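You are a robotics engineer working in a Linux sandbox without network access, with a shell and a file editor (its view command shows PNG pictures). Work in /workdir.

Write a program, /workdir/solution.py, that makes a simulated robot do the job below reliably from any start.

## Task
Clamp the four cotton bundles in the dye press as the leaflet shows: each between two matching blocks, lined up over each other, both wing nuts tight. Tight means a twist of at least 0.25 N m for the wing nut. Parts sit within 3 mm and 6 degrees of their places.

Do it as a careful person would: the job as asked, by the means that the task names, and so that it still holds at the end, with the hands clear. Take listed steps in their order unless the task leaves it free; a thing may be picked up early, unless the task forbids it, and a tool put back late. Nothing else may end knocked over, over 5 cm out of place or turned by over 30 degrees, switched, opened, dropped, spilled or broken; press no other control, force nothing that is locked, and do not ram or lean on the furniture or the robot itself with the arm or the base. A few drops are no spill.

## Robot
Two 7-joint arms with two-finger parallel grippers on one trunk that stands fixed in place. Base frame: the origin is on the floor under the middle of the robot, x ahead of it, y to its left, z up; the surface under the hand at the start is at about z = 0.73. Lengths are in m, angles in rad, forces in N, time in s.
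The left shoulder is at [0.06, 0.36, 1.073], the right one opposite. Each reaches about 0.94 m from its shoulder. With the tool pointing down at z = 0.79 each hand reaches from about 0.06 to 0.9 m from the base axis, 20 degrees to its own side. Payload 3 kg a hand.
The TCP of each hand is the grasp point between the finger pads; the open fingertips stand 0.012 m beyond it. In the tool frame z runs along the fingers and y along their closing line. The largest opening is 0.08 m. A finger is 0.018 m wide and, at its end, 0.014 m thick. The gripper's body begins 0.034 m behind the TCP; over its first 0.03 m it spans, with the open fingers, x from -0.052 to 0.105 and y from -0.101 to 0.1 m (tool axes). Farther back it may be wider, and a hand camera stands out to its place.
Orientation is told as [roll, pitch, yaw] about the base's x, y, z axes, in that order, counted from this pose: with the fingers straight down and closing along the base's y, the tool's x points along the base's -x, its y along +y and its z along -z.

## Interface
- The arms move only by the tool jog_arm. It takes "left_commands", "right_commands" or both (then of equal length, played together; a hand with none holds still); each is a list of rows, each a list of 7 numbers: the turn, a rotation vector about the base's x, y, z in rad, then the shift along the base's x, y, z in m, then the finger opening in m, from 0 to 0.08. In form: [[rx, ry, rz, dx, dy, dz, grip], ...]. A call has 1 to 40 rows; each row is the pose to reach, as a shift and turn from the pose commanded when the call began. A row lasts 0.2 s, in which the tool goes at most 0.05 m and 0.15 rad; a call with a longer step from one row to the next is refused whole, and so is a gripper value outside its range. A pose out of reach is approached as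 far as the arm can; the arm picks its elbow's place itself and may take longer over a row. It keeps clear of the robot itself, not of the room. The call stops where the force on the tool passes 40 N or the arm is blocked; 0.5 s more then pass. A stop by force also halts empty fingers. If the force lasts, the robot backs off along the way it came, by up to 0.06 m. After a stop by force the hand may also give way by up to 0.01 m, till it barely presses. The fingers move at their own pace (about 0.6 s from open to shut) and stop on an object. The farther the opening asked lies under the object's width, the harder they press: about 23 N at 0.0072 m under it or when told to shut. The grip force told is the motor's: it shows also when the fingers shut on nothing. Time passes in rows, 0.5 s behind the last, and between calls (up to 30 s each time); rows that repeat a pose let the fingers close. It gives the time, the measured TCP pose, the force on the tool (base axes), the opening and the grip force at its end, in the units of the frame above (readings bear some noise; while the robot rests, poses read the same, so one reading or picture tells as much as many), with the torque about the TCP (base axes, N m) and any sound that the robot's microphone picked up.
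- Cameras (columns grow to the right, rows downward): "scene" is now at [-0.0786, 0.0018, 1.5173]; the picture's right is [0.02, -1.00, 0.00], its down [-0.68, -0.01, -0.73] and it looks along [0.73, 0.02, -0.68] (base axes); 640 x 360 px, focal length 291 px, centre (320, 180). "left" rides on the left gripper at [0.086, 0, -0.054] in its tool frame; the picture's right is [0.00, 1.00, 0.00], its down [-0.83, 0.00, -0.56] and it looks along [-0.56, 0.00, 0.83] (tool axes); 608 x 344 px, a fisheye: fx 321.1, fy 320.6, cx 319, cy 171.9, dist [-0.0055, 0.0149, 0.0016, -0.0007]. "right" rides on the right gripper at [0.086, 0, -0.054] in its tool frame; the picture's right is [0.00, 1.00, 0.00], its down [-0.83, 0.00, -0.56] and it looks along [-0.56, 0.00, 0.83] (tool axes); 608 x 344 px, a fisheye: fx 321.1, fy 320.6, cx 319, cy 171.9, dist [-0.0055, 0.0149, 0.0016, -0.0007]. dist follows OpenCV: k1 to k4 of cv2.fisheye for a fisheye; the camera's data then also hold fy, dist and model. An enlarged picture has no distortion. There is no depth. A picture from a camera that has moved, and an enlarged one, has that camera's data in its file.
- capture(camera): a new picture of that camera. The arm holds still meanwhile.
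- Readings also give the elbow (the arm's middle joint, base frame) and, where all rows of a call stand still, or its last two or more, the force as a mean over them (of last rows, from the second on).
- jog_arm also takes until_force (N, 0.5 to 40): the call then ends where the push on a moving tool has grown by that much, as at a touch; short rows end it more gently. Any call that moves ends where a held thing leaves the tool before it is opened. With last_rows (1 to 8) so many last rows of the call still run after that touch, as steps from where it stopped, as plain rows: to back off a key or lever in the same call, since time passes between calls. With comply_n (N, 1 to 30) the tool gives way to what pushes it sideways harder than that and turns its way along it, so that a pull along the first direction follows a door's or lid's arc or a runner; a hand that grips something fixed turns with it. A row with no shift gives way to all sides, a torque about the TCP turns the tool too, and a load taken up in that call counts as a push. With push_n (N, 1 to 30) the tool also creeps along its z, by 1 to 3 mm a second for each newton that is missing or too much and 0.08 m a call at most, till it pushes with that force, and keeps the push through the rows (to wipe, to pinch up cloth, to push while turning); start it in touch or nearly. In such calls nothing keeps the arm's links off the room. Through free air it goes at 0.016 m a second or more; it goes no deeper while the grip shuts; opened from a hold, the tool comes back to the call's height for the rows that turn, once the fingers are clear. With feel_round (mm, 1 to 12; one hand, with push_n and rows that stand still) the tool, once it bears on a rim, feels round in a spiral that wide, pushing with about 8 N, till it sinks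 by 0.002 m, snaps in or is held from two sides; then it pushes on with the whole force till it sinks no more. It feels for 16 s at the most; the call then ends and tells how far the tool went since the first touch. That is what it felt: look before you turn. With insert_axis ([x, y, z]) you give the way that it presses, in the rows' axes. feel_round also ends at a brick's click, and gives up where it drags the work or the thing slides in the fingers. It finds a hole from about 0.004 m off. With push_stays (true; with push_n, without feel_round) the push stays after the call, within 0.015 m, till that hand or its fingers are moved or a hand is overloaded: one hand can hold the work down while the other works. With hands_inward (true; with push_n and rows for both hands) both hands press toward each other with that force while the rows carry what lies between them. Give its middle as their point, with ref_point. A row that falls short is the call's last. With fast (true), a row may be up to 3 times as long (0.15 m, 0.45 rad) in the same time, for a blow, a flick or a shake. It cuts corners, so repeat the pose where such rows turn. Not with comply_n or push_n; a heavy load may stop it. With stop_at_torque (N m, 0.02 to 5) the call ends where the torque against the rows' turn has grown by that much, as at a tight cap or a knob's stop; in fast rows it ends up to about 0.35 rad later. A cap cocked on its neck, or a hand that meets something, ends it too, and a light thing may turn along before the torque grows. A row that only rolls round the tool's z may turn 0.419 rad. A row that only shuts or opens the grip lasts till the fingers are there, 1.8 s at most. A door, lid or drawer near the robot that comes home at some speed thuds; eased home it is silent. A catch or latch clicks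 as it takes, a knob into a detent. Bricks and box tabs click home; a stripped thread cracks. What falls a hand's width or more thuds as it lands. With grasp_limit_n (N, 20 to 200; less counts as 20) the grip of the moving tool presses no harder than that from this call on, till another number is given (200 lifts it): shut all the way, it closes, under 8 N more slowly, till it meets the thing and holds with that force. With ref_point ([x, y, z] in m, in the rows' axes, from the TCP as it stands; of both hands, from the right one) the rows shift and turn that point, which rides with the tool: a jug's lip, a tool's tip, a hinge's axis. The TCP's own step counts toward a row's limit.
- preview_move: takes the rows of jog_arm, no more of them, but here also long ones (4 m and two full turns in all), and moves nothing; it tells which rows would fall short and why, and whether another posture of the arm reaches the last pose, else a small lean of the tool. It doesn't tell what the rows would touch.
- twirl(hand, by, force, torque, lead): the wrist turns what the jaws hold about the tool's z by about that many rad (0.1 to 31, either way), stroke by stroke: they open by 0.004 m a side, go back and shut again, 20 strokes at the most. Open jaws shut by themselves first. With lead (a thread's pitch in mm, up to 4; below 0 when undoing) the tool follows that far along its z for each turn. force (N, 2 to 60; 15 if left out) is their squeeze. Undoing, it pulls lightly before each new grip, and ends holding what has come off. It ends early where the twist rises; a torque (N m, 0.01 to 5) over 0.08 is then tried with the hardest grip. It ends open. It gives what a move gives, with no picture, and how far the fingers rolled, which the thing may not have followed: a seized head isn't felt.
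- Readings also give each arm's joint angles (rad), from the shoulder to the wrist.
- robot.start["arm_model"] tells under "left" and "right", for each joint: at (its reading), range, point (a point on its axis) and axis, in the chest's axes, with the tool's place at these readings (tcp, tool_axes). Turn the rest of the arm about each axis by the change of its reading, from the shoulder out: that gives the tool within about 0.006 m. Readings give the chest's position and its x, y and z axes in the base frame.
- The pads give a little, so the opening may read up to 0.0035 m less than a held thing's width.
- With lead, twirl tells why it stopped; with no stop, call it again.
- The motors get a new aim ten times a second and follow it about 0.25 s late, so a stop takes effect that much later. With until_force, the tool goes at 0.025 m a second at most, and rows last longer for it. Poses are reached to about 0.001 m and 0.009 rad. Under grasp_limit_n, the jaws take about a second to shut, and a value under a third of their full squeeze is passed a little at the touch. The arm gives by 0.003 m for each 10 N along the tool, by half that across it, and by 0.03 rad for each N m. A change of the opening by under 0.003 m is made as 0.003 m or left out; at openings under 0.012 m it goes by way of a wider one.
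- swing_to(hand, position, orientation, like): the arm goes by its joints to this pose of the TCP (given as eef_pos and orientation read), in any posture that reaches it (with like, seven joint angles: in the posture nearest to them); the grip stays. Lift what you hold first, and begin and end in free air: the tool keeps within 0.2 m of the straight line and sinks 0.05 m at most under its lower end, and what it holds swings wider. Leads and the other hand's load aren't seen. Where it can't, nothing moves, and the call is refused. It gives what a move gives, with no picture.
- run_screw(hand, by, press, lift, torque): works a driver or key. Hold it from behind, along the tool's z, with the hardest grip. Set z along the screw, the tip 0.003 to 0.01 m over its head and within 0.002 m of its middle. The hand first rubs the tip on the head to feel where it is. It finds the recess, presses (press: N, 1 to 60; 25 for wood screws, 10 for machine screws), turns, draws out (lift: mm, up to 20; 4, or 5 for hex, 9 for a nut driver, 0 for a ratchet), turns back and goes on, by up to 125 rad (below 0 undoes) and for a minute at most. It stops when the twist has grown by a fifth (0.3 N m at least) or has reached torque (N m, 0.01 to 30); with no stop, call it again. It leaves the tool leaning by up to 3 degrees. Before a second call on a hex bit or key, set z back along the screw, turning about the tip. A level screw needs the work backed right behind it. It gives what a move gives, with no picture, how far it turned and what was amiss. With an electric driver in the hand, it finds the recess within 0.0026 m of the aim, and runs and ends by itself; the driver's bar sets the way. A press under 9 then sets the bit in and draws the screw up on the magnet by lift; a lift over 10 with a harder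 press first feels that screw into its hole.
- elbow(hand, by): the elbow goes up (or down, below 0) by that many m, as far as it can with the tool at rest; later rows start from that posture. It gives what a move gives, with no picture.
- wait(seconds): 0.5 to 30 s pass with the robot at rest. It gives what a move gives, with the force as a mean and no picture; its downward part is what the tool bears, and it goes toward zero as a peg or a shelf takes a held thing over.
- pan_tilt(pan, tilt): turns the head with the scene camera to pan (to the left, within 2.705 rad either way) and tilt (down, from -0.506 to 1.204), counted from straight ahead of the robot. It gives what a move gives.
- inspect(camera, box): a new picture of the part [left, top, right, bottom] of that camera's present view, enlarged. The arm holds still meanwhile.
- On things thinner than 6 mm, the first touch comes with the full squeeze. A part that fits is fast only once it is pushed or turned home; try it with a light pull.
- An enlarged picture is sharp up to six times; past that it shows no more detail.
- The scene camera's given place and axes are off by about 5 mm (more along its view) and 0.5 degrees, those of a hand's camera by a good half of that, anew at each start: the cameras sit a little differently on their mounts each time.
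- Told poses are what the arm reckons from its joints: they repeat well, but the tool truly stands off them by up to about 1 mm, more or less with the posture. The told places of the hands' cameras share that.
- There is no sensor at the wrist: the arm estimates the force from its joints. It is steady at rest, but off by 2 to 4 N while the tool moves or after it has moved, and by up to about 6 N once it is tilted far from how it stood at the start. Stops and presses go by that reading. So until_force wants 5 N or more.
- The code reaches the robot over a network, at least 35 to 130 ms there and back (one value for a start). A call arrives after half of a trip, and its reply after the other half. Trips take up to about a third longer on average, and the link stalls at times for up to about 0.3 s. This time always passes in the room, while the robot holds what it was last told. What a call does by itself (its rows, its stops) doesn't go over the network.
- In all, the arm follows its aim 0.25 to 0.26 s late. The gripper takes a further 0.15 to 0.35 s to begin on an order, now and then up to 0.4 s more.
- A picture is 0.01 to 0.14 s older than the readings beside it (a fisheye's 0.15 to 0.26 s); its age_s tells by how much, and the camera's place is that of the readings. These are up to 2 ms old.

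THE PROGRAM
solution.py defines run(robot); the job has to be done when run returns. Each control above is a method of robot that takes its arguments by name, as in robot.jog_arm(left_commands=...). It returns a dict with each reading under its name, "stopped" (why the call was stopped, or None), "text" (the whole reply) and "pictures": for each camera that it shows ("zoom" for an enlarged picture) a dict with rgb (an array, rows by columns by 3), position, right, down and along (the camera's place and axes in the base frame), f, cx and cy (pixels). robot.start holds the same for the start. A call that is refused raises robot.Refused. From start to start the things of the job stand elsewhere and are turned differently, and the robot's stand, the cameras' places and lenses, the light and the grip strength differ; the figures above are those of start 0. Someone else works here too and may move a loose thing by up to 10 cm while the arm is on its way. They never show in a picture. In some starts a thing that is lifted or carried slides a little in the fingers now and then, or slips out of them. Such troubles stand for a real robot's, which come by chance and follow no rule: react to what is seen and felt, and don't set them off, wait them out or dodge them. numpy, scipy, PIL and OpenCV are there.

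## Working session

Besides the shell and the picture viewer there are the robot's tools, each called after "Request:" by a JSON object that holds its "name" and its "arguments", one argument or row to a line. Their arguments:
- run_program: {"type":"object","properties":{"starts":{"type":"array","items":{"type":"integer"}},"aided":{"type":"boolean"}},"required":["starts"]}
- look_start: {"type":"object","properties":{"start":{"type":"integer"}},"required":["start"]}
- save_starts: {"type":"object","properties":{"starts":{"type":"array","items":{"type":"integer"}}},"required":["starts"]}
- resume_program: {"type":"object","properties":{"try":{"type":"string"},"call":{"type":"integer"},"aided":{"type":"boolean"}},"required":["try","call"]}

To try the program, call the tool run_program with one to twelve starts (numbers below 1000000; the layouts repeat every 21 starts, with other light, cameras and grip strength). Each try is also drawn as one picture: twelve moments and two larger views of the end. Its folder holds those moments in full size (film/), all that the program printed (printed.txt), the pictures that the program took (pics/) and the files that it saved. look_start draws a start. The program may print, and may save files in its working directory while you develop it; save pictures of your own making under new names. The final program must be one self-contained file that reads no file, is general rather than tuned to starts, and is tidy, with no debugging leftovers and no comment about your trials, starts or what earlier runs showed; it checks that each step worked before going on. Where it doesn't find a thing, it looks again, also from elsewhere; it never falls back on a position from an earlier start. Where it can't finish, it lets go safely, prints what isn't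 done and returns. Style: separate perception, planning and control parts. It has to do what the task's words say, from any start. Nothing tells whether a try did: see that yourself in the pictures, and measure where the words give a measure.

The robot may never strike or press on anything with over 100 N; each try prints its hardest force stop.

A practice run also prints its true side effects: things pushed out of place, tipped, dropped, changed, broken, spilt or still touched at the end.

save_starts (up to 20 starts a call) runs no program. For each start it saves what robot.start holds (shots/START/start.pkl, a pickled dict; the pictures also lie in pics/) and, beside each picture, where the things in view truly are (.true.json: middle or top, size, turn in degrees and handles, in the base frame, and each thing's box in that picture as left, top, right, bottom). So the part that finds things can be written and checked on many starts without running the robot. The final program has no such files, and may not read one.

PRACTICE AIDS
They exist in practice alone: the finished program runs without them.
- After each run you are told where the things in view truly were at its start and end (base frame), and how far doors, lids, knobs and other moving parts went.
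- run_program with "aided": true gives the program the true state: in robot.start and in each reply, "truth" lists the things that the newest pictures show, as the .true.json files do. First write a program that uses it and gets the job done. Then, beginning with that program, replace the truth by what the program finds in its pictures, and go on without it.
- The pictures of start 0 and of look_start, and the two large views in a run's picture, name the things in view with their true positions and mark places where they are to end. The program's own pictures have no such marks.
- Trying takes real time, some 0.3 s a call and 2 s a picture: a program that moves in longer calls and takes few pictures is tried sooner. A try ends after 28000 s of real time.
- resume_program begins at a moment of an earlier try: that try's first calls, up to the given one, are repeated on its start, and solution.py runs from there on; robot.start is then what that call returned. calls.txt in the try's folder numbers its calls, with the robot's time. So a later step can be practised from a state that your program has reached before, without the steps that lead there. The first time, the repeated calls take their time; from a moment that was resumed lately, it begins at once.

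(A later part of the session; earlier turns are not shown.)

```bash
cd /workdir && sed -n 331,600p src/20_perception.py
```

```text
def fit_blob(view, blob, kind, bench):
    """The best fit of that kind of part to a blob; odd ways of lying have to fit better."""
    fits, hiders = [], bench.bodies()[:1]
    for rest in resting_poses(kind, view.along_rays(blob.middle, MAT_Z + kind.height / 2), bench):
        rest[:2, 3] = view.along_rays(blob.middle, rest[2, 3] + kind.height / 2)[:2]
        oddness = 0.08 * (tilt_of(rest) > 0 or rest[2, 3] > MAT_Z + 0.001)
        for turns in attitudes(kind, blob.axis):
            fit = locate(view, kind.shape, [rest @ turn for turn in turns], 0.014, freedom(rest @ turns[0]), hiders)
            fits.append(replace(fit, met=fit.met - oddness * fit.shown))
        if max(fit.support for fit in fits) > 0.9:
            break
    return max(fits, key=lambda fit: fit.support)


def find_stray(view, kind, bench):
    """A part of that kind that has fallen on the press, or None."""
    fits = []
    for ledge in [bench.base] + [bench.placed(step) for step in bench.stack if step in bench.tops or step.kind in PLANKS]:
        far = ledge.kind.outline.max(0) // 0.03
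        spots = with_z(0.03 * grid(*[np.arange(-count, count + 1) for count in far]), ledge.kind.height)
        for turns in attitudes(kind)[:2]:
            guesses = [ledge.pose @ pose(spot) @ turn for spot in spots for turn in turns]
            fits.append(locate(view, kind.shape, guesses, 0.018, ASKEW, [bench.press_body], tries=4))
    best = max(fits, key=lambda fit: fit.evidence)
    log("stray", best, best.pose)
    return Part(kind, best.pose) if best.support > 0.8 else None


def find_again(view, part, hiders=(), span=0.012, spreads=None, yaws=(0,)):
    """The pose of a part that should be about where it was."""
    guesses = swivelled(part.pose, yaws)
    if part.kind is NUT:
        guesses = [unrolled(guess) @ pose(yaw=roll) for guess in guesses for roll in NUT_ROLLS]
    for spread in spreads or (freedom(part.pose), UNSURE):
        fit = locate(view, part.kind.shape, guesses, span, spread, hiders, tries=3)
        log("seen", fit, part.pose)
        if is_found(part.kind, fit):
            return fit.pose
    raise Trouble(f"the {part.kind.name} isn't where it was expected")


def follow_load(view, load):
    """Bring a load's pose up to date; gives whether it has shifted in the fingers."""
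    shape, before = load.kind.shape, view.tool @ load.seeming
    fit = locate(view, shape, [before], 0.006, UNSURE, axes=view.tool[:3, 1:3].T)
    log("held", fit, before)
    if not is_found(load.kind, fit):
        raise Trouble(f"the {load.kind.name} has slipped in the fingers")
    shown, pixels, normals = view.outline(shape, before, ())
    points = apply(fit.pose, shape.points[shown])
    if np.std(((view.project(points) - pixels) * normals).sum(1)) * view.pixel_size(points) < 0.00045:
        return False
    load.pose, load.seeming = inv(view.tool) @ fit.pose @ inv(load.seeming) @ load.pose, inv(view.tool) @ fit.pose
    log("SLID")
    return True


def follow_press(view, bench, landmark=(BASE.shape, EYE), hiders=()):
    """The pose of the press, which shouldn't have moved, from a body that is given in its frame."""
    shape, place = landmark
    hiders = [*hiders, *(bench.placed(step).body for step in bench.stack if step.kind.shape is not shape)]
    fit = refine(view, shape, bench.press @ place, 0.002, STEADY, hiders)
    log("press", fit, bench.press @ place)
    if fit.support < 0.6:
        raise Trouble("the press isn't where it was")
    return fit.pose @ inv(place)


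def find_press(view, bench):
    """The pose of the press with all that is in it, where it may have been moved."""
    shape, before = bench.press_body
    for tiles, turns in ((0, 3), (2, 12)):
        shifts = with_z(0.05 * grid(*[np.arange(-tiles, tiles + 1)] * 2), 0)
        guesses = [pose(shift) @ frame for frame in swivelled(at_height(before, MAT_Z), np.arange(-turns, turns + 1) * 0.04)
                   for shift in shifts]
        fit = locate(view, shape, guesses, 0.025, tries=3)
        log("whole press", fit, before)
        if fit.support > 0.6:
            return fit.pose
    raise Trouble("the press can't be made out")


def find_nut(view, seat, hiders=()):
    """The pose of the nut on the rod over that seat; None if there is none."""
    guesses = swivelled(raised(seat, 0.005), np.arange(24) * np.pi / 24)
    fit = locate(view, NUT.shape, guesses, 0.008, ON_THREAD, hiders, np.array([UP, 0.2 * view.pose[:3, 0]]), tries=4)
    log("nut", fit, seat)
    return fit.pose if is_found(NUT, fit) else None


def check_tops(view, bench, slack=0.0):
    """Take the uppermost parts off the stack that the view shows to be gone or out of place."""
    for step in bench.tops:
        part, hiders = bench.placed(step), [bench.without(step).press_body]
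        if step.kind is NUT or len(view.outline(*part.body, hiders)[0]) < 0.25 * len(step.kind.shape.points):
            continue
        fit = refine(view, *part.body, 0.002, ASKEW, hiders)
        if fit.support < 0.8:
            farther = locate(view, step.kind.shape, swivelled(part.pose, np.arange(-3, 4) * 0.1), 0.012, ASKEW, hiders)
            fit = farther if farther.support > fit.support + 0.1 else fit
        miss = inv(part.pose) @ fit.pose
        log("top", fit, part.pose)
        if is_found(step.kind, fit) and (norm(miss[:3, 3]) > 0.0022 + slack or norm(turn_of(miss)) > 0.07 + 20 * slack):
            bench.stack.remove(step)
            bench.loose.append(Part(step.kind, levelled(fit.pose) if tilt_of(fit.pose) < 0.04 else fit.pose))
        elif fit.support < 0.35:
            bench.stack.remove(step)


class Sight(NamedTuple):
    """A body as a camera shows it that isn't calibrated yet."""
    camera: str
    view: View
    shape: Shape
    fit: Fit

    @property
    def place(self):
        """Its pose if it stands on the mat's level."""
        return pose(self.view.along_rays(self.fit.pose[:3, 3], MAT_Z), yaw_of(self.fit.pose))


class Eyes:
    """The three cameras, with what has been learnt about how they sit on their mounts."""

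    def __init__(self, link):
        self.link = link
        self.lenses = dict(link.robot.start["pictures"])
        self.mounts = {hand: inv(link.tool(hand)) @ camera_pose(self.lenses[hand]) for hand in HANDS}
        self.corrections = {camera: EYE for camera in self.lenses}
        self.are_calibrated = False

    def box_around(self, camera, points):
        """The part of a camera's picture that holds the points."""
        lens = self.lenses[camera]
        frame = self.link.tool(camera) @ self.mounts[camera] if camera in HANDS else camera_pose(lens)
        local = apply(inv(frame @ self.corrections[camera]), points)
        off_axis = np.arctan2(norm(local[:, :2], axis=1), local[:, 2])
        spread = off_axis if "dist" in lens else np.tan(np.minimum(off_axis, 1.4))
        pixels = lens["f"] * spread[:, None] * unit(local[:, :2]) + [lens["cx"], lens["cy"]]
        size = np.array(lens["rgb"].shape[1::-1])
        half = np.maximum(np.ptp(pixels, axis=0), size / 7) / 2
        middle = np.clip((pixels.min(0) + pixels.max(0)) / 2, 20 - half, size - 20 + half)
        return [int(v) for v in np.r_[np.maximum(middle - half, 0), np.minimum(middle + half + 1, size)]]

    def view(self, camera, picture):
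        if camera not in HANDS:
            return View(picture, camera_pose(picture) @ self.corrections[camera])
        frame = pose(self.link.offsets[camera]) @ camera_pose(picture)
        tool = frame @ inv(self.mounts[camera])
        return View(picture, frame @ self.corrections[camera], [(hand_shape(self.link.width(camera)), tool)], tool)

    def look(self, camera, points):
        """An enlarged view of the points."""
        self.link.come_to_rest()
        reply = self.link.call("inspect", camera=camera, box=self.box_around(camera, np.array(points)))
        return self.view(camera, reply["pictures"]["zoom"])

    def look_at(self, camera, *bodies, margin=0.01):
        corners = np.concatenate([apply(frame, np.concatenate(shape.corners)) for shape, frame in bodies])
        return self.look(camera, (corners[:, None] + with_z(rectangle(2, 2) * margin, 0)).reshape(-1, 3))

    def look_at_load(self, arm, *bodies):
        return self.look_at(arm.hand, (arm.load.kind.shape, arm.aim @ arm.load.pose), *bodies)

    def sight(self, camera, shape, guess):
        view = self.look_at(camera, (shape, guess))
        return Sight(camera, view, shape, locate(view, shape, swivelled(guess, np.arange(-2, 3) * 0.01), 0.03, UNCALIBRATED))

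    def sight_pads(self, hand):
        pads = pad_shape(self.link.width(hand))
        view = self.look(hand, apply(self.link.tool(hand), pads.points))
        view.hiders = []
        guesses = [pose(depth * unit(view.tool[:3, 3] - view.eye)) @ view.tool for depth in np.arange(-4, 5) * 0.0015]
        return Sight(hand, view, pads, locate(view, pads, guesses, 0.008, (0.004,) * 6, axes=view.pose[:3, :2].T))

    def sight_mat(self):
        """The head turns to other sides if the mat isn't in view."""
        for head in (None, (0, 0.75), (0.5, 0.75), (-0.5, 0.75), (0, 1.1), (0, 0.4)):
            if head:
                self.link.call("pan_tilt", pan=head[0], tilt=head[1])
            self.lenses["scene"] = self.link.call("capture", camera="scene")["pictures"]["scene"]
            rough = find_mat(self.view("scene", self.lenses["scene"]))
            sight = rough is not None and self.sight("scene", MAT, rough)
            if sight and sight.fit.support > 0.6:
                return sight
        raise Trouble("the mat with the parts isn't in view")

    def survey(self, camera, bench):
        """Forget the loose parts that a camera shows to be gone, and add the missing ones that it shows."""
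        clutter = Clutter(self.look(camera, apply(bench.mat, with_z(rectangle(*WORK_SIZE + [0.04, 0]), 0))), bench.mat)
        bench.loose = [part for part in bench.loose if clutter.bears_out(part, unseen=True)]
        for body in bench.bodies():
            clutter.erase(body)
        views, wanted = [], bench.missing
        for blob in clutter.blobs():
            kinds = [kind for kind in likely_kinds(blob) if kind in wanted & bench.missing]
            if not kinds:
                continue
            half = (0.15, 0.07) if blob.length > 0.13 else (0.05, 0.05)
            around = apply(pose(blob.middle, blob.axis), with_z(2 * rectangle(*half), 0))
            view = next((view for view in views if view.shows(around).all()), None) or self.look(camera, around)
            views.append(view)
            fits = {kind: fit_blob(view, blob, kind, bench) for kind in kinds}
            found = [Part(kind, fit.pose) for kind, fit in fits.items() if is_found(kind, fit)]
            part = max(filter(clutter.bears_out, found), default=None,
                       key=lambda part: fits[part.kind].evidence * part.kind.shape.step)
            if part:
                log(camera + " " + part.kind.name, fits[part.kind], EYE)
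                clutter.erase(part.body)
                bench.add(part)

    def calibrate(self, sights):
        """Learn how the cameras sit and how far the arms are off; gives the poses of the mat and the press."""
        places = {sight.shape: sight.place for sight in sights if sight.shape in (MAT, BASE.shape)}
        spreads = {"scene": (0.007,) * 3 + (0.009,) * 3, **dict.fromkeys(places, (0.02, 0.02, 0, 0, 0, 0.1))}
        for hand in HANDS:
            spreads[hand], spreads[hand + " arm"] = (0.003,) * 3 + (0.005,) * 3, (0.0008,) * 3 + (0,) * 3
        spreads.update({sight.view: (0.0003,) * 3 + (0.001,) * 3 for sight in sights if sight.shape in places})
        spread = np.concatenate(list(spreads.values()))

        def scene(numbers):
            changes, listed = dict(zip(spreads, numbers.reshape(-1, 6))), []
            for camera, view, shape, _ in sights:
                true = view.tool
                if shape in places:
                    true = moved(places[shape], changes[shape] + changes[view] - changes.get(camera + " arm", 0))
                listed.append((view, shape, view.pose @ inv(view.pose @ moved(EYE, changes[camera])) @ true, ()))
            return listed

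        def mismatch(numbers):
            pixels = [view.project(apply(seeming, shape.points[::9])) - view.project(apply(sight.fit.pose, shape.points[::9]))
                      for (view, shape, seeming, _), sight in zip(scene(numbers * spread), sights)]
            return np.r_[np.concatenate(pixels).ravel() / 2, numbers]

        start = least_squares(mismatch, np.zeros(len(spread)), max_nfev=8).x * spread
        numbers, fits = adjust(scene, spread, (0.001, 0.0008, 0.0006), start)
        log("calibration", np.array([fit.support * 100 for fit in fits]))
        if min(fit.support for fit in fits) < 0.55:
            raise Trouble("the cameras don't agree on where the press is")
        changes = dict(zip(spreads, numbers.reshape(-1, 6)))
        for camera in self.corrections:
            self.corrections[camera] = self.corrections[camera] @ moved(EYE, changes[camera])
        for hand in HANDS:
            self.link.offsets[hand] += changes[hand + " arm"][:3]
        self.are_calibrated = True
        return [moved(places[shape], changes[shape]) for shape in (MAT, BASE.shape)]
```

```bash
cd /workdir && sed -n 1,290p src/30_planning.py
```

```text
# ======================================================================================
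# Planning
# ======================================================================================

UPPER_ARM, FOREARM, WRIST_OFFSET, TOOL_LENGTH = 0.3266, 0.3928, 0.088, 0.207
EASY_STRETCH, FULL_STRETCH = 0.695, 0.711
WRIST_MIDDLE, WRIST_RANGE = 0.785, 3.0  # the last 0.14 rad of that range come from the elbow
OVER_RODS = MAT_Z + ROD_TOP + 0.04
HOVER = 0.04
CLEARANCE = 0.003
SPARE_OPENING = 0.01
WALK_COST = 3  # moving the press is as much work as moving this many parts
PARKED_JOINTS = (-0.53, -0.33, 0.0, 2.68, 0.0, 0.78, -0.83)


def shoulder(hand):
    return np.array([0.06, 0.36 * SIDE[hand], 1.073])


def bearing(hand, point):
    x, y = point[:2] - shoulder(hand)[:2]
    return np.arctan2(y, x)


def tool_pose(position, yaw, lean=(0, 0, 0)):
    """The tool pointing down at that yaw, then leant by a level rotation vector."""
    return pose(position, turn=lean) @ pose(yaw=yaw) @ DOWN


def middle_yaw(hand, point):
    """The tool's yaw at that point when the wrist is in the middle of its range."""
    return bearing(hand, point) - SIDE[hand] * WRIST_MIDDLE


def yaw_and_lean(hand, tool):
    """The reverse of tool_pose, with the yaw counted so that it lies in the wrist's range."""
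    middle = middle_yaw(hand, tool[:3, 3])
    yaw = middle + wrap(yaw_of(tool @ DOWN) - middle)
    return yaw, turn_of(tool @ DOWN @ pose(yaw=-yaw))


def posture(hand, tool):
    """With the elbow up: the wrist's distance from the shoulder, its roll off the middle, its bend."""
    axis, root = tool[:3, 2], shoulder(hand)
    flange, elbow = tool[:3, 3] - TOOL_LENGTH * axis, root
    for _ in range(3):
        ahead = unit(flange - elbow - axis * (axis @ (flange - elbow)))
        wrist = flange - WRIST_OFFSET * ahead
        stretch, line = norm(wrist - root), unit(wrist - root)
        along = min(UPPER_ARM, (stretch ** 2 + UPPER_ARM ** 2 - FOREARM ** 2) / (2 * stretch))
        elbow = root + along * line + np.sqrt(max(0, UPPER_ARM ** 2 - along ** 2)) * unit(UP - line * line[2])
    roll = np.arctan2(-ahead @ tool[:3, 1], -ahead @ tool[:3, 0])
    forearm = unit(wrist - elbow)
    return stretch, wrap(roll + SIDE[hand] * WRIST_MIDDLE), np.arctan2(forearm @ ahead, forearm @ axis)


def strain(hand, tool):
    """How near a pose is to the arm's limits: 0 where it is easy, infinite where it is out of reach."""
    stretch, roll, bend = posture(hand, tool)
    if not (0.25 < stretch < FULL_STRETCH and abs(roll) < WRIST_RANGE and bend > 0.1):
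        return np.inf
    return 40 * max(0, stretch - EASY_STRETCH) + max(0, abs(roll) - 2.7)


def reaches(hand, point):
    return posture(hand, tool_pose(point, 0))[0] < (EASY_STRETCH + FULL_STRETCH) / 2


def outstretched(hand, point, yaw):
    """Tool poses at the point, first upright, then with the fingers pointing more and more along that yaw."""
    return [tool_pose(point, yaw - SIDE[hand] * turn) @ pose(turn=(0, lean, 0)) for turn, lean in
            [(0, 0), (np.pi / 2, 0), (-np.pi / 2, 0)] + [(np.pi, lean) for lean in np.arange(0, 0.95, 0.1)]]


def parking(hand):
    return tool_pose((0.40, 0.56 * SIDE[hand], 0.98), -0.3 * SIDE[hand])


def lookout(hand, point, turn, height=0.32, slant=0.45):
    """A tool pose in reach whose camera sees the point from that high, turned that far off the arm's line."""
    tool = tool_pose((0, 0, 0), bearing(hand, point) - SIDE[hand] * turn)
    tool[:3, 3] = point - apply(tool, CAMERA_AT + height * np.array([-np.tan(slant), 0, 1]))
    while posture(hand, tool)[0] > EASY_STRETCH:
        tool[:2, 3] -= 0.01 * heading(bearing(hand, tool[:3, 3]))
    return tool


def nearer_hand(point):
    return min(HANDS, key=lambda hand: norm(point - shoulder(hand)))


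def hand_gap(tool, opening, surroundings):
    """How far the hand is from its surroundings; the fingertips may come nearer end on."""
    limits = np.array(finger_boxes(opening) + list(HAND_BOXES))
    limits[:, 2] = np.minimum(limits[:, 2], FINGER_TIP - CLEARANCE)
    middles, halves = limits.mean(2), np.ptp(limits, axis=2) / 2
    corners = apply(tool, middles[:, None] + halves[:, None] * grid(*[(-1, 1)] * 3)).reshape(-1, 3)
    x, y, z = points = apply(inv(tool), surroundings.points).T
    points = points[:, (np.abs(x) < 0.15) & (np.abs(y) < 0.15) & (z < 0.03)]
    gaps = np.maximum.reduce([np.abs(points[axis] - middles[:, axis, None]) - halves[:, axis, None] for axis in range(3)])
    return min(surroundings.gap(corners), gaps.min(initial=1))


def between(hand, poses, step, turn_step):
    """Tool poses in short steps from the first of the poses through the others."""
    path = []
    for start, end in zip(poses, poses[1:]):
        (yaw0, lean0), (yaw1, lean1) = yaw_and_lean(hand, start), yaw_and_lean(hand, end)
        shift = end[:3, 3] - start[:3, 3]
        turn = abs(yaw1 - yaw0) + 1.8 * norm(lean1 - lean0)
        count = int(np.ceil(max(norm(shift) / step, turn / turn_step, 1)))
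        path += [tool_pose(start[:3, 3] + s * shift, yaw0 + s * (yaw1 - yaw0), lean0 + s * (lean1 - lean0))
                 for s in np.arange(1, count + 1) / count]
    return path


def route(hand, start, end, opening, load, surroundings):
    """Waypoints from start to end, as low as they can be with the hand and its load well clear."""
    def is_clear(tool):
        room = min(0.015, 0.002 + 0.3 * min(norm((tool - other)[:2, 3]) for other in (start, end)))
        return hand_gap(tool, opening, surroundings) > room and (
            load is None or load.kind.shape.gap(apply(inv(tool @ load.pose), surroundings.points)) > room)

    lowest = max(start[2, 3], end[2, 3])
    for z in np.r_[np.arange(lowest, OVER_RODS + 0.03, 0.02), max(lowest, OVER_RODS + 0.05)]:
        level = [at_height(start, z), at_height(end, z)]
        if all(map(is_clear, between(hand, level, 0.015, 0.1))):
            break
    return level + [end]


def clearing_height(part, press):
    """How far a part is lifted before it is carried; one that sits on the rods has to leave them."""
    rods = apply(inv(part.pose) @ press, [[x, 0, part.pose[2, 3] - MAT_Z] for x in (-ROD_X, ROD_X)])
    if part.kind in ON_RODS and part.kind.shape.gap(rods) < 0.003:
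        return max(0.02, MAT_Z + ROD_TOP + 0.018 - part.pose[2, 3])
    return HOVER


def viewing_height(kind):
    """How far over its grip the hand's camera sees the whole of a part."""
    return max(HOVER, 0.7 * kind.radius)


def entry_height(step):
    """How far over its place a part meets the rods' tips or the rim of its pocket."""
    return ROD_TOP - step.pose[2, 3] if step.kind in ON_RODS else POCKET_DEPTH


def landmark_of(step):
    """The body, in the frame of the press, that a small part has to fit on or into; None if it only lies."""
    if step.kind in (WASHER, NUT):
        return ROD_TIP, pose((step.pose[0, 3], 0, 0))
    holders = [Part(BASE, EYE)] + [other for other in STEPS if other.kind is BOARD]
    return next((holder.body for holder in holders if holder.pose[2, 3] < step.pose[2, 3]
                 < holder.pose[2, 3] + holder.kind.height), None)


# ---- Gripping and moving parts

@dataclass
class Hold:
    """A way for a hand to hold a part that lies at a pose."""
    hand: str
    grip: Grip
    pose: np.ndarray
    cost: float

    @property
    def tool(self):
        return self.pose @ self.grip.tool

    @property
    def opening(self):
        return self.grip.width + SPARE_OPENING


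def holds(part, surroundings, hands, grips):
    """The holds on a part that are in reach and leave the open hand clear; deep, firm ones cost least."""
    found = []
    for frame, grip in product([unrolled(part.pose) @ turn for turn in part.kind.turns()], grips):
        tool = frame @ grip.tool
        if tilt_of(tool @ DOWN) > 1.1:
            continue
        able = [Hold(hand, grip, frame, strain(hand, tool) + 20 * grip.tool[2, 3] + (not grip.is_firm))
                for hand in hands]
        able = [hold for hold in able if hold.cost < np.inf]
        gap = hand_gap(tool, able[0].opening, surroundings) if able else 0
        if gap >= CLEARANCE:
            found += [replace(hold, cost=hold.cost + 300 * max(0, 0.004 - gap)) for hold in able]
    return found


def firm_grips(part):
    return [grip for grip in part.kind.grips if grip.is_firm and tilt_of(part.pose) < 0.01]


def useful_grips(part):
    """The grips with which a part can be fitted into the press, stood upright or laid flat."""
    if is_on_side(part.pose):
        return [grip for grip in part.kind.grips if (part.kind.tipping @ grip.tool)[2, 0] > 0.7]
    return firm_grips(part) or part.kind.grips


@dataclass
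class Transfer:
    part: Part
    take: Hold
    put: Hold
    step: Part = None  # the leaflet's step that it does, if any

    @property
    def cost(self):
        turn = yaw_and_lean(self.take.hand, self.take.tool)[0] - yaw_and_lean(self.put.hand, self.put.tool)[0]
        return self.take.cost + self.put.cost + 0.2 * abs(turn) + norm((self.take.pose - self.put.pose)[:3, 3])


def best_transfer(parts, goals, bench, firm=True):
    """The cheapest way to bring one of the parts to one of the goal poses in one go, or None."""
    transfers = []
    for part in parts:
        surroundings = bench.without(part).surroundings()
        takes = holds(part, surroundings, HANDS, firm_grips(part) if firm else part.kind.grips)
        hands, grips = {take.hand for take in takes}, {take.grip for take in takes}
        puts = [hold for goal in goals for hold in holds(Part(part.kind, goal), surroundings, hands, grips)]
        transfers += [Transfer(part, take, put) for take, put in product(takes, puts)
                      if take.hand == put.hand and take.grip is put.grip]
    return min(transfers, key=lambda transfer: transfer.cost, default=None)


def goal_poses(step, press):
    """The poses that a step allows; a nut can be set on at any turn."""
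    return swivelled(press @ step.pose, np.arange(6 if step.kind is NUT else 1) * np.pi / 6)


def free_spots(part, bench, taken):
    """Spots clear of the outlines taken; first those that are near, roomy and away from the table's edge."""
    radius = min(part.kind.radius, 0.05)
    local = grid(*[np.linspace(-far, far, round(far / 0.004)) for far in WORK_SIZE / 2 - radius - 0.004])
    past = box_gap(local, MAT_SIZE / 2)
    local = np.c_[local, -MAT_THICKNESS * (past > 0)][np.abs(past - 0.005) > radius + 0.008]
    spots = apply(bench.mat, local)
    room = np.min([outline_gaps(spots, outline) for outline in taken], 0) - radius
    costs = (norm(spots - part.middle, axis=1) + 40 * np.maximum(0, 0.03 - room)
             + 10 * np.maximum(0, 0.06 - local[:, 0] - MAT_SIZE[0] / 2) + 8 * np.maximum(0, spots[:, 0] - 0.75))
    spots = spots[[index for index in np.argsort(costs) if room[index] > 0.01]]
    while len(spots):
        yield spots[0]
        spots = spots[norm(spots - spots[0], axis=1) > 0.025]
    for step in bench.stack:
        if step.kind is BAR and not is_on_side(part.pose):
            yield apply(bench.press @ step.pose, UP * BAR.height)


def best_move(part, bench, suits, attitude, release, keep_clear=()):
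    """A transfer to a free spot where the part, let go in one attitude and resting in another, suits; or None."""
    kind, others = part.kind, [bench.base, *bench.without(part).loose]
    taken = [other.footprint for other in others] + list(keep_clear)
    hands = {hold.hand for hold in holds(part, bench.without(part).surroundings(), HANDS, kind.grips)}
    yaws = np.arange(0, 2 * np.pi / (1 if is_on_side(part.pose) else kind.folds) - 0.01, np.pi / 6)

    def is_free(rest):
        past = past_mat(bench.mat, with_z(rest.footprint, 0))
        return rest.pose[2, 3] > MAT_Z + BASE_TOP or not (
            past.min() < 0 < past.max() or in_the_way(taken, [rest], 0.009) or in_the_way([rest.footprint], others, 0.009))

    for spot in free_spots(part, bench, taken):
        if any(reaches(hand, spot + UP * FINGER_TIP) for hand in hands):
            rests = [Part(kind, pose(spot, yaw) @ attitude) for yaw in yaws]
            goals = [rest.pose @ inv(attitude) @ release for rest in rests if is_free(rest) and suits(rest)]
            transfer = goals and best_transfer([part], goals, bench, firm=False)
            if transfer:
                return transfer
    return None


def settled(frame, mat):
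    """Where a part comes to rest that is let go at that pose."""
    if is_on_side(frame) or tilt_of(frame) < 0.01:
        return frame
    return at_height(levelled(frame), MAT_Z if past_mat(mat, frame[:3, 3]) < 0 else TABLE_Z)


def best_relay(part, goals, bench):
    """A move after which the part stands upright and can be brought to one of the goals in one go."""
    release = part.kind.tipping if is_on_side(part.pose) else EYE
    return best_move(part, bench, lambda rest: best_transfer([rest], goals, bench.without(part)), EYE, release)


def best_righting(part, bench):
```

```bash
cd /workdir && sed -n 291,540p src/30_planning.py
```

```text
    """A move after which a part that lies on its side stands upright."""
    return is_on_side(part.pose) and best_move(
        part, bench, lambda rest: stays_handy(rest, bench.without(part)), EYE, part.kind.tipping)


def stays_handy(part, bench):
    """Whether a part can still be gripped when its turn comes and the press is that much fuller."""
    turn = max(index for index, step in enumerate(STEPS) if step.kind is part.kind)
    others = [other for other in bench.without(part).loose if other.kind in [step.kind for step in STEPS[turn:]]]
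    return bool(holds(part, replace(bench, stack=STEPS[:turn], loose=others).surroundings(), HANDS, useful_grips(part)))


def best_stowing(part, bench, keep_clear=(), press=None):
    """A move out of the way, to where the part stays handy with the press at that pose."""
    later = replace(bench.without(part), press=bench.press if press is None else press)
    attitude = part.kind.lying if is_on_side(part.pose) else EYE
    return best_move(part, bench, lambda rest: stays_handy(rest, later), attitude, attitude, keep_clear)


def in_the_way(outlines, parts, margin):
    middles = np.array([part.middle for part in parts]).reshape(-1, 3)
    gaps = np.transpose([outline_gaps(middles, outline) for outline in outlines])
    return [part for part, row in zip(parts, gaps) if any(
        gap < 1.2 * part.kind.radius + margin and part.gap(outline) < margin for outline, gap in zip(outlines, row))]


# ---- Dragging a part that can't be gripped where it lies

@dataclass
class Drag:
    """The shut fingers press on a part's top at the tool pose and slide it along the way."""
    part: Part
    hand: str
    tool: np.ndarray
    way: np.ndarray
    swept: np.ndarray
    blockers: list


def fingertip_poses(hand, point, yaw):
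    """Tool poses with the lowest edge of the shut fingers on the point."""
    for tool in outstretched(hand, point, bearing(hand, point)) + outstretched(hand, point, yaw):
        yield tool @ pose((FINGER_WIDTH / 2 * (tool[2, 0] > 0.01), 0, -FINGER_TIP))


def best_drag(part, bench):
    """The shortest drag, past the fewest other parts, after which a part can be gripped with ease."""
    kind, fixed = part.kind, replace(bench, loose=[]).surroundings()

    def is_handy(way):
        rest = Part(kind, settled(pose(way) @ part.pose, bench.mat))
        return (past_mat(bench.mat, rest.middle) < -0.03
                and any(strain(hold.hand, hold.tool) == 0 for hold in holds(rest, fixed, HANDS, useful_grips(rest))))

    drags = []
    for yaw in yaw_of(bench.mat) + np.arange(12) * np.pi / 6:
        direction = with_z(-heading(yaw), 0)
        length = next((length for length in np.arange(0, 0.2, 0.01) if is_handy(length * direction)), None)
        if length is None:
            continue
        way = (length + 0.005 + 0.02 * (tilt_of(part.pose) > 0.01)) * direction
        track = hull(np.r_[part.footprint, part.footprint + way[:2]])
        if bench.base.gap(track) < min(0.005, bench.base.gap(part.footprint) - 1e-4):
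            continue
        swept = hull((track[:, None] + polygon(0.015, 8)).reshape(-1, 2))
        blockers = in_the_way([swept], bench.without(part).loose, 0.007)
        surroundings = bench.without(part, *blockers).surroundings()
        point = np.r_[part.middle[:2], part.top] + min(0.018, 0.2 * kind.radius) * direction
        choices = [(tilt_of(tool @ DOWN), hand, tool) for hand in HANDS for tool in fingertip_poses(hand, point, yaw)]
        for most, (_, hand, tool) in product((1, 0.5), sorted(choices, key=lambda choice: choice[0])):
            path = [pose(share * way) @ tool for share in np.linspace(0, most, 5)]
            if all(strain(hand, frame) < 0.8 - 0.4 * most and hand_gap(frame, 0, surroundings) > CLEARANCE for frame in path):
                drags.append(Drag(part, hand, tool, most * way, swept, blockers))
                break
    return min(drags, key=lambda drag: norm(drag.way) + 0.02 * len(drag.blockers), default=None)


# ---- Walking the press into reach

@dataclass
class Stride:
    """One end of the press is lifted by its rod, pulled, swung about the other end and pulled again."""
    end: int
    first_pull: float
    yaw: float
    last_pull: float

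    def poses(self, press):
        def pulled(frame, length):
            return [frame @ pose((self.end * way, 0, 0)) for way in np.linspace(0, length, 2 + int(length / 0.04))]

        path = pulled(press, self.first_pull)
        heel, swing = apply(path[-1], (-self.end * BASE_SIZE[0] / 2, 0, 0)), wrap(self.yaw - yaw_of(press))
        path += [swung(path[-1], heel, angle) for angle in np.linspace(0, swing, 2 + int(abs(swing) / 0.1))[1:]]
        return path + pulled(path[-1], self.last_pull)[1:]

    def tool_path(self, press):
        """The hand that can do it with the least lean, and its poses; None if neither can."""
        rod = apply(press, (self.end * ROD_X, 0, ROD_TOP - 0.014))
        options = [(tilt_of(tool @ DOWN) + posture(hand, tool)[0], hand, tool)
                   for hand in HANDS for tool in outstretched(hand, rod, bearing(hand, rod))]
        for _, hand, tool in sorted(options, key=lambda option: option[0]):
            path = [frame @ inv(press) @ tool for frame in self.poses(press)]
            if all(strain(hand, frame) < 0.4 for frame in path):
                return hand, path
        return None


@dataclass
class Walk:
    goal: np.ndarray
    strides: list
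    swept: list
    blockers: list
    cost: float


def walk_of(strides, bench):
    """The walk that the strides make; None if they are out of reach or swing the press off the mat."""
    paths = [[bench.press]]
    for stride in strides:
        paths.append(stride.poses(paths[-1][-1]))
    swept = [apply(frame, with_z(BASE.outline, 0))[:, :2] for path in paths for frame in path]
    overhang = past_mat(bench.mat, with_z(swept, 0))
    if overhang.max() > overhang[0].max(initial=0) + 0.01 or not all(
            stride.tool_path(path[-1]) for stride, path in zip(strides, paths)):
        return None
    blockers = in_the_way(swept, bench.loose, 0.007)
    effort = sum(1 + 40 * part.kind.radius for part in blockers) + 4 * norm(np.diff(swept, axis=0), axis=2).max(1).sum()
    return Walk(paths[-1][-1], strides, swept, blockers, WALK_COST + effort)


def stride_pairs(press, goal):
    """The ways to bring the press to the goal in two strides."""
    length = BASE_SIZE[0]
    for end, overshoot in product((-1, 1), np.arange(0, 0.13, 0.02)):
        way = apply(inv(press) @ goal, (end * (length / 2 + overshoot), 0, 0)) * end + (length / 2, 0, 0)
        swing = np.arcsin(np.clip(way[1] / length, -1, 1))
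        pull = way[0] - length * np.cos(swing)
        if abs(way[1]) < length and pull > -0.003:
            yield [Stride(end, max(0, pull), yaw_of(press) + swing, 0), Stride(-end, 0, yaw_of(goal), overshoot)]


def awkwardness(press, bench):
    """How many parts would have to be passed from hand to hand with the press there; infinite if out of reach."""
    total = 0
    for step in bench.to_do:
        place = apply(press @ step.pose, UP * FINGER_TIP)
        putters = {hand for hand in HANDS if reaches(hand, place)}
        takers = {hand for hand in HANDS for part in bench.loose if part.kind is step.kind
                  and (SIDE[hand] * part.middle[1] > 0 or reaches(hand, part.middle))}
        if not putters or (takers and not putters & takers):
            total += 1 if putters and step.kind not in PLANKS else np.inf
    return total


def crowding(press, bench):
    """About how many parts would lie too near the press there to be gripped."""
    middles = apply(inv(press), np.reshape([part.middle for part in bench.loose], (-1, 3)))
    return np.clip(1 - box_gap(middles[:, :2], BASE_SIZE / 2) / 0.07, 0, 1).sum()


def best_walk(bench):
    """The walk that brings the press to where it saves the most work; None where it is best left."""
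    best, least = None, awkwardness(bench.press, bench)
    if least <= WALK_COST:
        return None
    goals = [pose((x, y, MAT_Z), yaw) for x, y, yaw in
             grid(np.arange(0.6, 0.765, 0.01), np.arange(-0.06, 0.065, 0.015), (-np.pi / 2, np.pi / 2))]
    goals = [goal for goal in goals if past_mat(bench.mat, apply(goal, with_z(BASE.outline, 0))).max() < 0.005]
    costs = [10 * awkwardness(goal, bench) + crowding(goal, bench) + 5 * norm((goal - bench.press)[:3, 3])
             for goal in goals]
    for cost, goal in sorted(zip(costs, goals), key=lambda entry: entry[0])[:40]:
        for strides in stride_pairs(bench.press, goal) if cost + WALK_COST + 1 < least else ():
            walk = walk_of(strides, bench)
            if walk and cost + walk.cost < least:
                best, least = walk, cost + walk.cost
    return best if least < np.inf else best_approach(bench)


def best_approach(bench):
    """Where two strides don't suffice: the single one that brings the farther rod nearest."""
    def remoteness(walk):
        rods = apply(walk.goal, [[x, 0, ROD_TOP] for x in (-ROD_X, ROD_X)])
        return max(norm(rod - shoulder(nearer_hand(rod))) for rod in rods) + 0.003 * walk.cost

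    walks = (walk_of([Stride(end, pull, yaw_of(bench.press) + swing, pull)], bench)
             for end, pull, swing in product((-1, 1), np.arange(0.01, 0.075, 0.01), np.arange(-0.8, 0.9, 0.2)))
    return min(filter(None, walks), key=remoteness, default=None)


# ---- What to do next

def stowings(parts, bench, keep_clear=(), press=None):
    return (best_stowing(part, bench, keep_clear, press) for part in parts)


def draggings(parts, bench):
    for drag in filter(None, (best_drag(part, bench) for part in parts)):
        yield from stowings(drag.blockers, bench, [drag.swept])
        yield drag if not drag.blockers and norm(drag.way) > 0.01 else None


def options(bench):
    """What could be done toward the leaflet's next step, the best first; None for what isn't possible."""
    step, strays = bench.to_do[0], in_the_way([bench.base.footprint], bench.loose, 1e-6)
    yield from stowings([part for part in strays if part.kind is not step.kind], bench)

    walk = best_walk(bench)
    later = replace(bench, press=walk.goal) if walk else bench
    cramped = [part for part in bench.loose if not stays_handy(part, later)]
    if walk:
        yield from stowings(walk.blockers + cramped, bench, walk.swept, walk.goal)
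        yield from draggings(walk.blockers, bench)
        yield walk
    yield from stowings([part for part in cramped if part.kind is not step.kind], bench)

    parts = [part for part in bench.loose if part.kind is step.kind]
    parts, goals = [part for part in parts if part in strays] or parts, goal_poses(step, bench.press)
    transfer = best_transfer(parts, goals, bench)
    yield transfer and replace(transfer, step=step)
    yield from (best_relay(part, goals, bench) for part in parts)
    yield from (best_righting(part, bench) for part in parts)
    yield from stowings([part for part in parts if part in cramped or 0.01 < tilt_of(part.pose) < 1.2], bench)
    yield from draggings(parts, bench)


def next_action(bench):
    return next(filter(None, options(bench)), None)


# ---- Turning the nuts

def stroke_start(hand, nut):
    """The tool pose on a nut's hub from which the wrist has the most room for half a turn clockwise."""
    hub = nut[:3, 3] + UP * (FINGER_TIP + 0.0035)
    best = middle_yaw(hand, hub) + np.pi / 2 - 0.3
    return tool_pose(hub, best + wrap(yaw_of(nut) - HUB_FLAT - best, np.pi))
```

```bash
cd /workdir && cat src/40_control.py
```

```text
# ======================================================================================
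# Control
# ======================================================================================

STIFFNESS = 1700  # of the arm along the tool, N/m


class Link:
    """The robot and its latest readings."""

    def __init__(self, robot):
        self.robot = robot
        self.readings, self.moved = dict(robot.start), False
        self.offsets = {hand: np.zeros(3) for hand in HANDS}  # from the told to the true tool position

    def call(self, name, **arguments):
        try:
            reply = getattr(self.robot, name)(**arguments)
        except self.robot.Refused as refusal:
            raise Trouble(f"{name} was refused: {refusal}") from refusal
        self.readings.update(reply)
        self.moved = name == "jog_arm"
        return reply

    def come_to_rest(self):
        """Pictures are older than the readings beside them, so the arm has to have stood for a while."""
        if self.moved:
            self.call("wait", seconds=0.6)

    def tool(self, hand):
        turn = Rotation.from_euler("xyz", self.readings[hand + "_orientation"]).as_rotvec()
        return pose(self.readings[hand + "_eef_pos"] + self.offsets[hand], turn=turn) @ DOWN

    def width(self, hand):
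        return self.readings[hand + "_grip_width"]


class Arm:
    """One arm. Rows count from the commanded pose, so that pose is kept here as the aim."""

    def __init__(self, link, hand):
        self.link, self.hand = link, hand
        self.aim = link.tool(hand)
        self.opening = min(MAX_OPENING, link.width(hand))
        self.load = None  # the part in the fingers, with its pose in the tool's frame

    @property
    def aim(self):
        return pose(self.link.offsets[self.hand]) @ self._commanded

    @aim.setter
    def aim(self, frame):
        self._commanded = pose(-self.link.offsets[self.hand]) @ frame

    @property
    def tool(self):
        return self.link.tool(self.hand)

    @property
    def width(self):
        return self.link.width(self.hand)

    @property
    def force(self):
        return np.array(self.link.readings[self.hand + "_contact_force"])

    @property
    def torque(self):
        return self.link.readings[self.hand + "_ft_torque"][2]

    @property
    def elbow_is_aside(self):
        return abs(self.link.readings[self.hand + "_joint angles"][2]) > 0.6

    def jog(self, rows, **options):
        rows = [[float(value) for value in (*row, self.opening)] for row in rows]
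        return self.link.call("jog_arm", **{self.hand + "_commands": rows}, **options)["stopped"]

    def follow(self, poses, **options):
        """Go through the poses; gives why the arm stopped short, or None."""
        while poses:
            rows, start = [], self.aim
            for frame in poses[:40]:
                turn = turn_of(frame @ inv(start))
                if norm(turn) > 2.95:
                    break
                rows.append(np.r_[turn, frame[:3, 3] - start[:3, 3]])
            stopped = self.jog(rows, **options)
            self.aim, poses = poses[len(rows) - 1], poses[len(rows):]
            miss = inv(self.aim) @ self.tool
            if stopped or norm(miss[:3, 3]) > 0.008 or norm(turn_of(miss)) > 0.06:
                self.aim = self.tool
                if stopped and "row's line" in stopped and norm(rows[-1][:3]) < 0.01:
                    line = unit(rows[-1][3:])
                    self.aim = pose(line * (line @ (self.tool[:3, 3] - start[:3, 3]))) @ start
                return stopped or "the arm fell short of its aim"
        return None

    def move(self, *targets, step=0.045, turn_step=0.14, **options):
        """Go through free air and come to rest."""
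        stopped = self.follow(between(self.hand, [self.aim, *targets], step, turn_step) + [targets[-1]], **options)
        if stopped:
            raise Trouble(stopped)

    def park(self):
        """Go out of the way, and there raise the elbow, which drifts aside as the arm works."""
        goal = parking(self.hand)
        if norm(self.aim - goal) > 0.03:
            self.move(at_height(self.aim, max(self.aim[2, 3], OVER_RODS)), goal)
            self.link.call("swing_to", hand=self.hand, position=self._commanded[:3, 3].tolist(),
                           orientation=[0.0, 0.0, float(yaw_of(goal @ DOWN))], like=list(PARKED_JOINTS))

    def steady(self):
        """In free air: bring the reckoned aim to the measured pose, or toward it if noise may be the cause."""
        miss = np.r_[(self.tool - self.aim)[:3, 3], turn_of(self.tool @ inv(self.aim))]
        self.aim = moved(self.aim, miss * (1 if norm(miss[:3]) > 0.001 else 0.25))

    def feel(self, target, force=7.0, creep=0.004):
        """Go straight to the target, the last bit slowly; gives whether it touched on the way."""
        way = target[:3, 3] - self.aim[:3, 3]
        poses = between(self.hand, [self.aim, pose(-min(creep, norm(way)) * unit(way)) @ target], 0.005, 0.05)
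        poses += [pose(-left * unit(way)) @ target for left in np.arange(0, min(creep, norm(way)), 0.001)[::-1]]
        stopped = self.follow(poses, until_force=force)
        if stopped and "force" not in stopped:
            raise Trouble(stopped)
        return bool(stopped)

    def turn(self, angle, centre=None, push=0.0):
        """Turn about the upright line through the centre, or fast about the tool's own, pushing down meanwhile."""
        count = int(np.ceil(abs(angle) / (0.4 if centre is None and not push else 0.14)))
        start, centre = self.aim, self.aim[:3, 3] if centre is None else centre
        rows = [np.r_[0, 0, share, (swung(start, centre, share) - start)[:3, 3]]
                for share in np.r_[np.linspace(0, angle, count + 1)[1:], angle, angle]]
        stopped = self.jog(rows, **({"push_n": push} if push else {}))
        self.aim = self.tool if stopped else swung(start, centre, angle)
        if stopped:
            raise Trouble(stopped)
        if push:
            rest = at_height(self.aim, self.tool[2, 3])
            self.aim = raised(rest, -push / STIFFNESS)
            self.move(rest)

    def grip(self, opening):
        self.opening = float(np.clip(opening, 0, MAX_OPENING))
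        self.jog([np.zeros(6)])

    def seize(self, width, name):
        self.grip(0)
        log("width", self.width - width)
        if not max(0.003, width - 0.006) < self.width < width + 0.002:
            raise Trouble(f"the {name} isn't between the fingers")

    def release(self, opening, rise):
        self.grip(opening)
        self.load = None
        self.move(raised(self.aim, rise), step=0.02)
```

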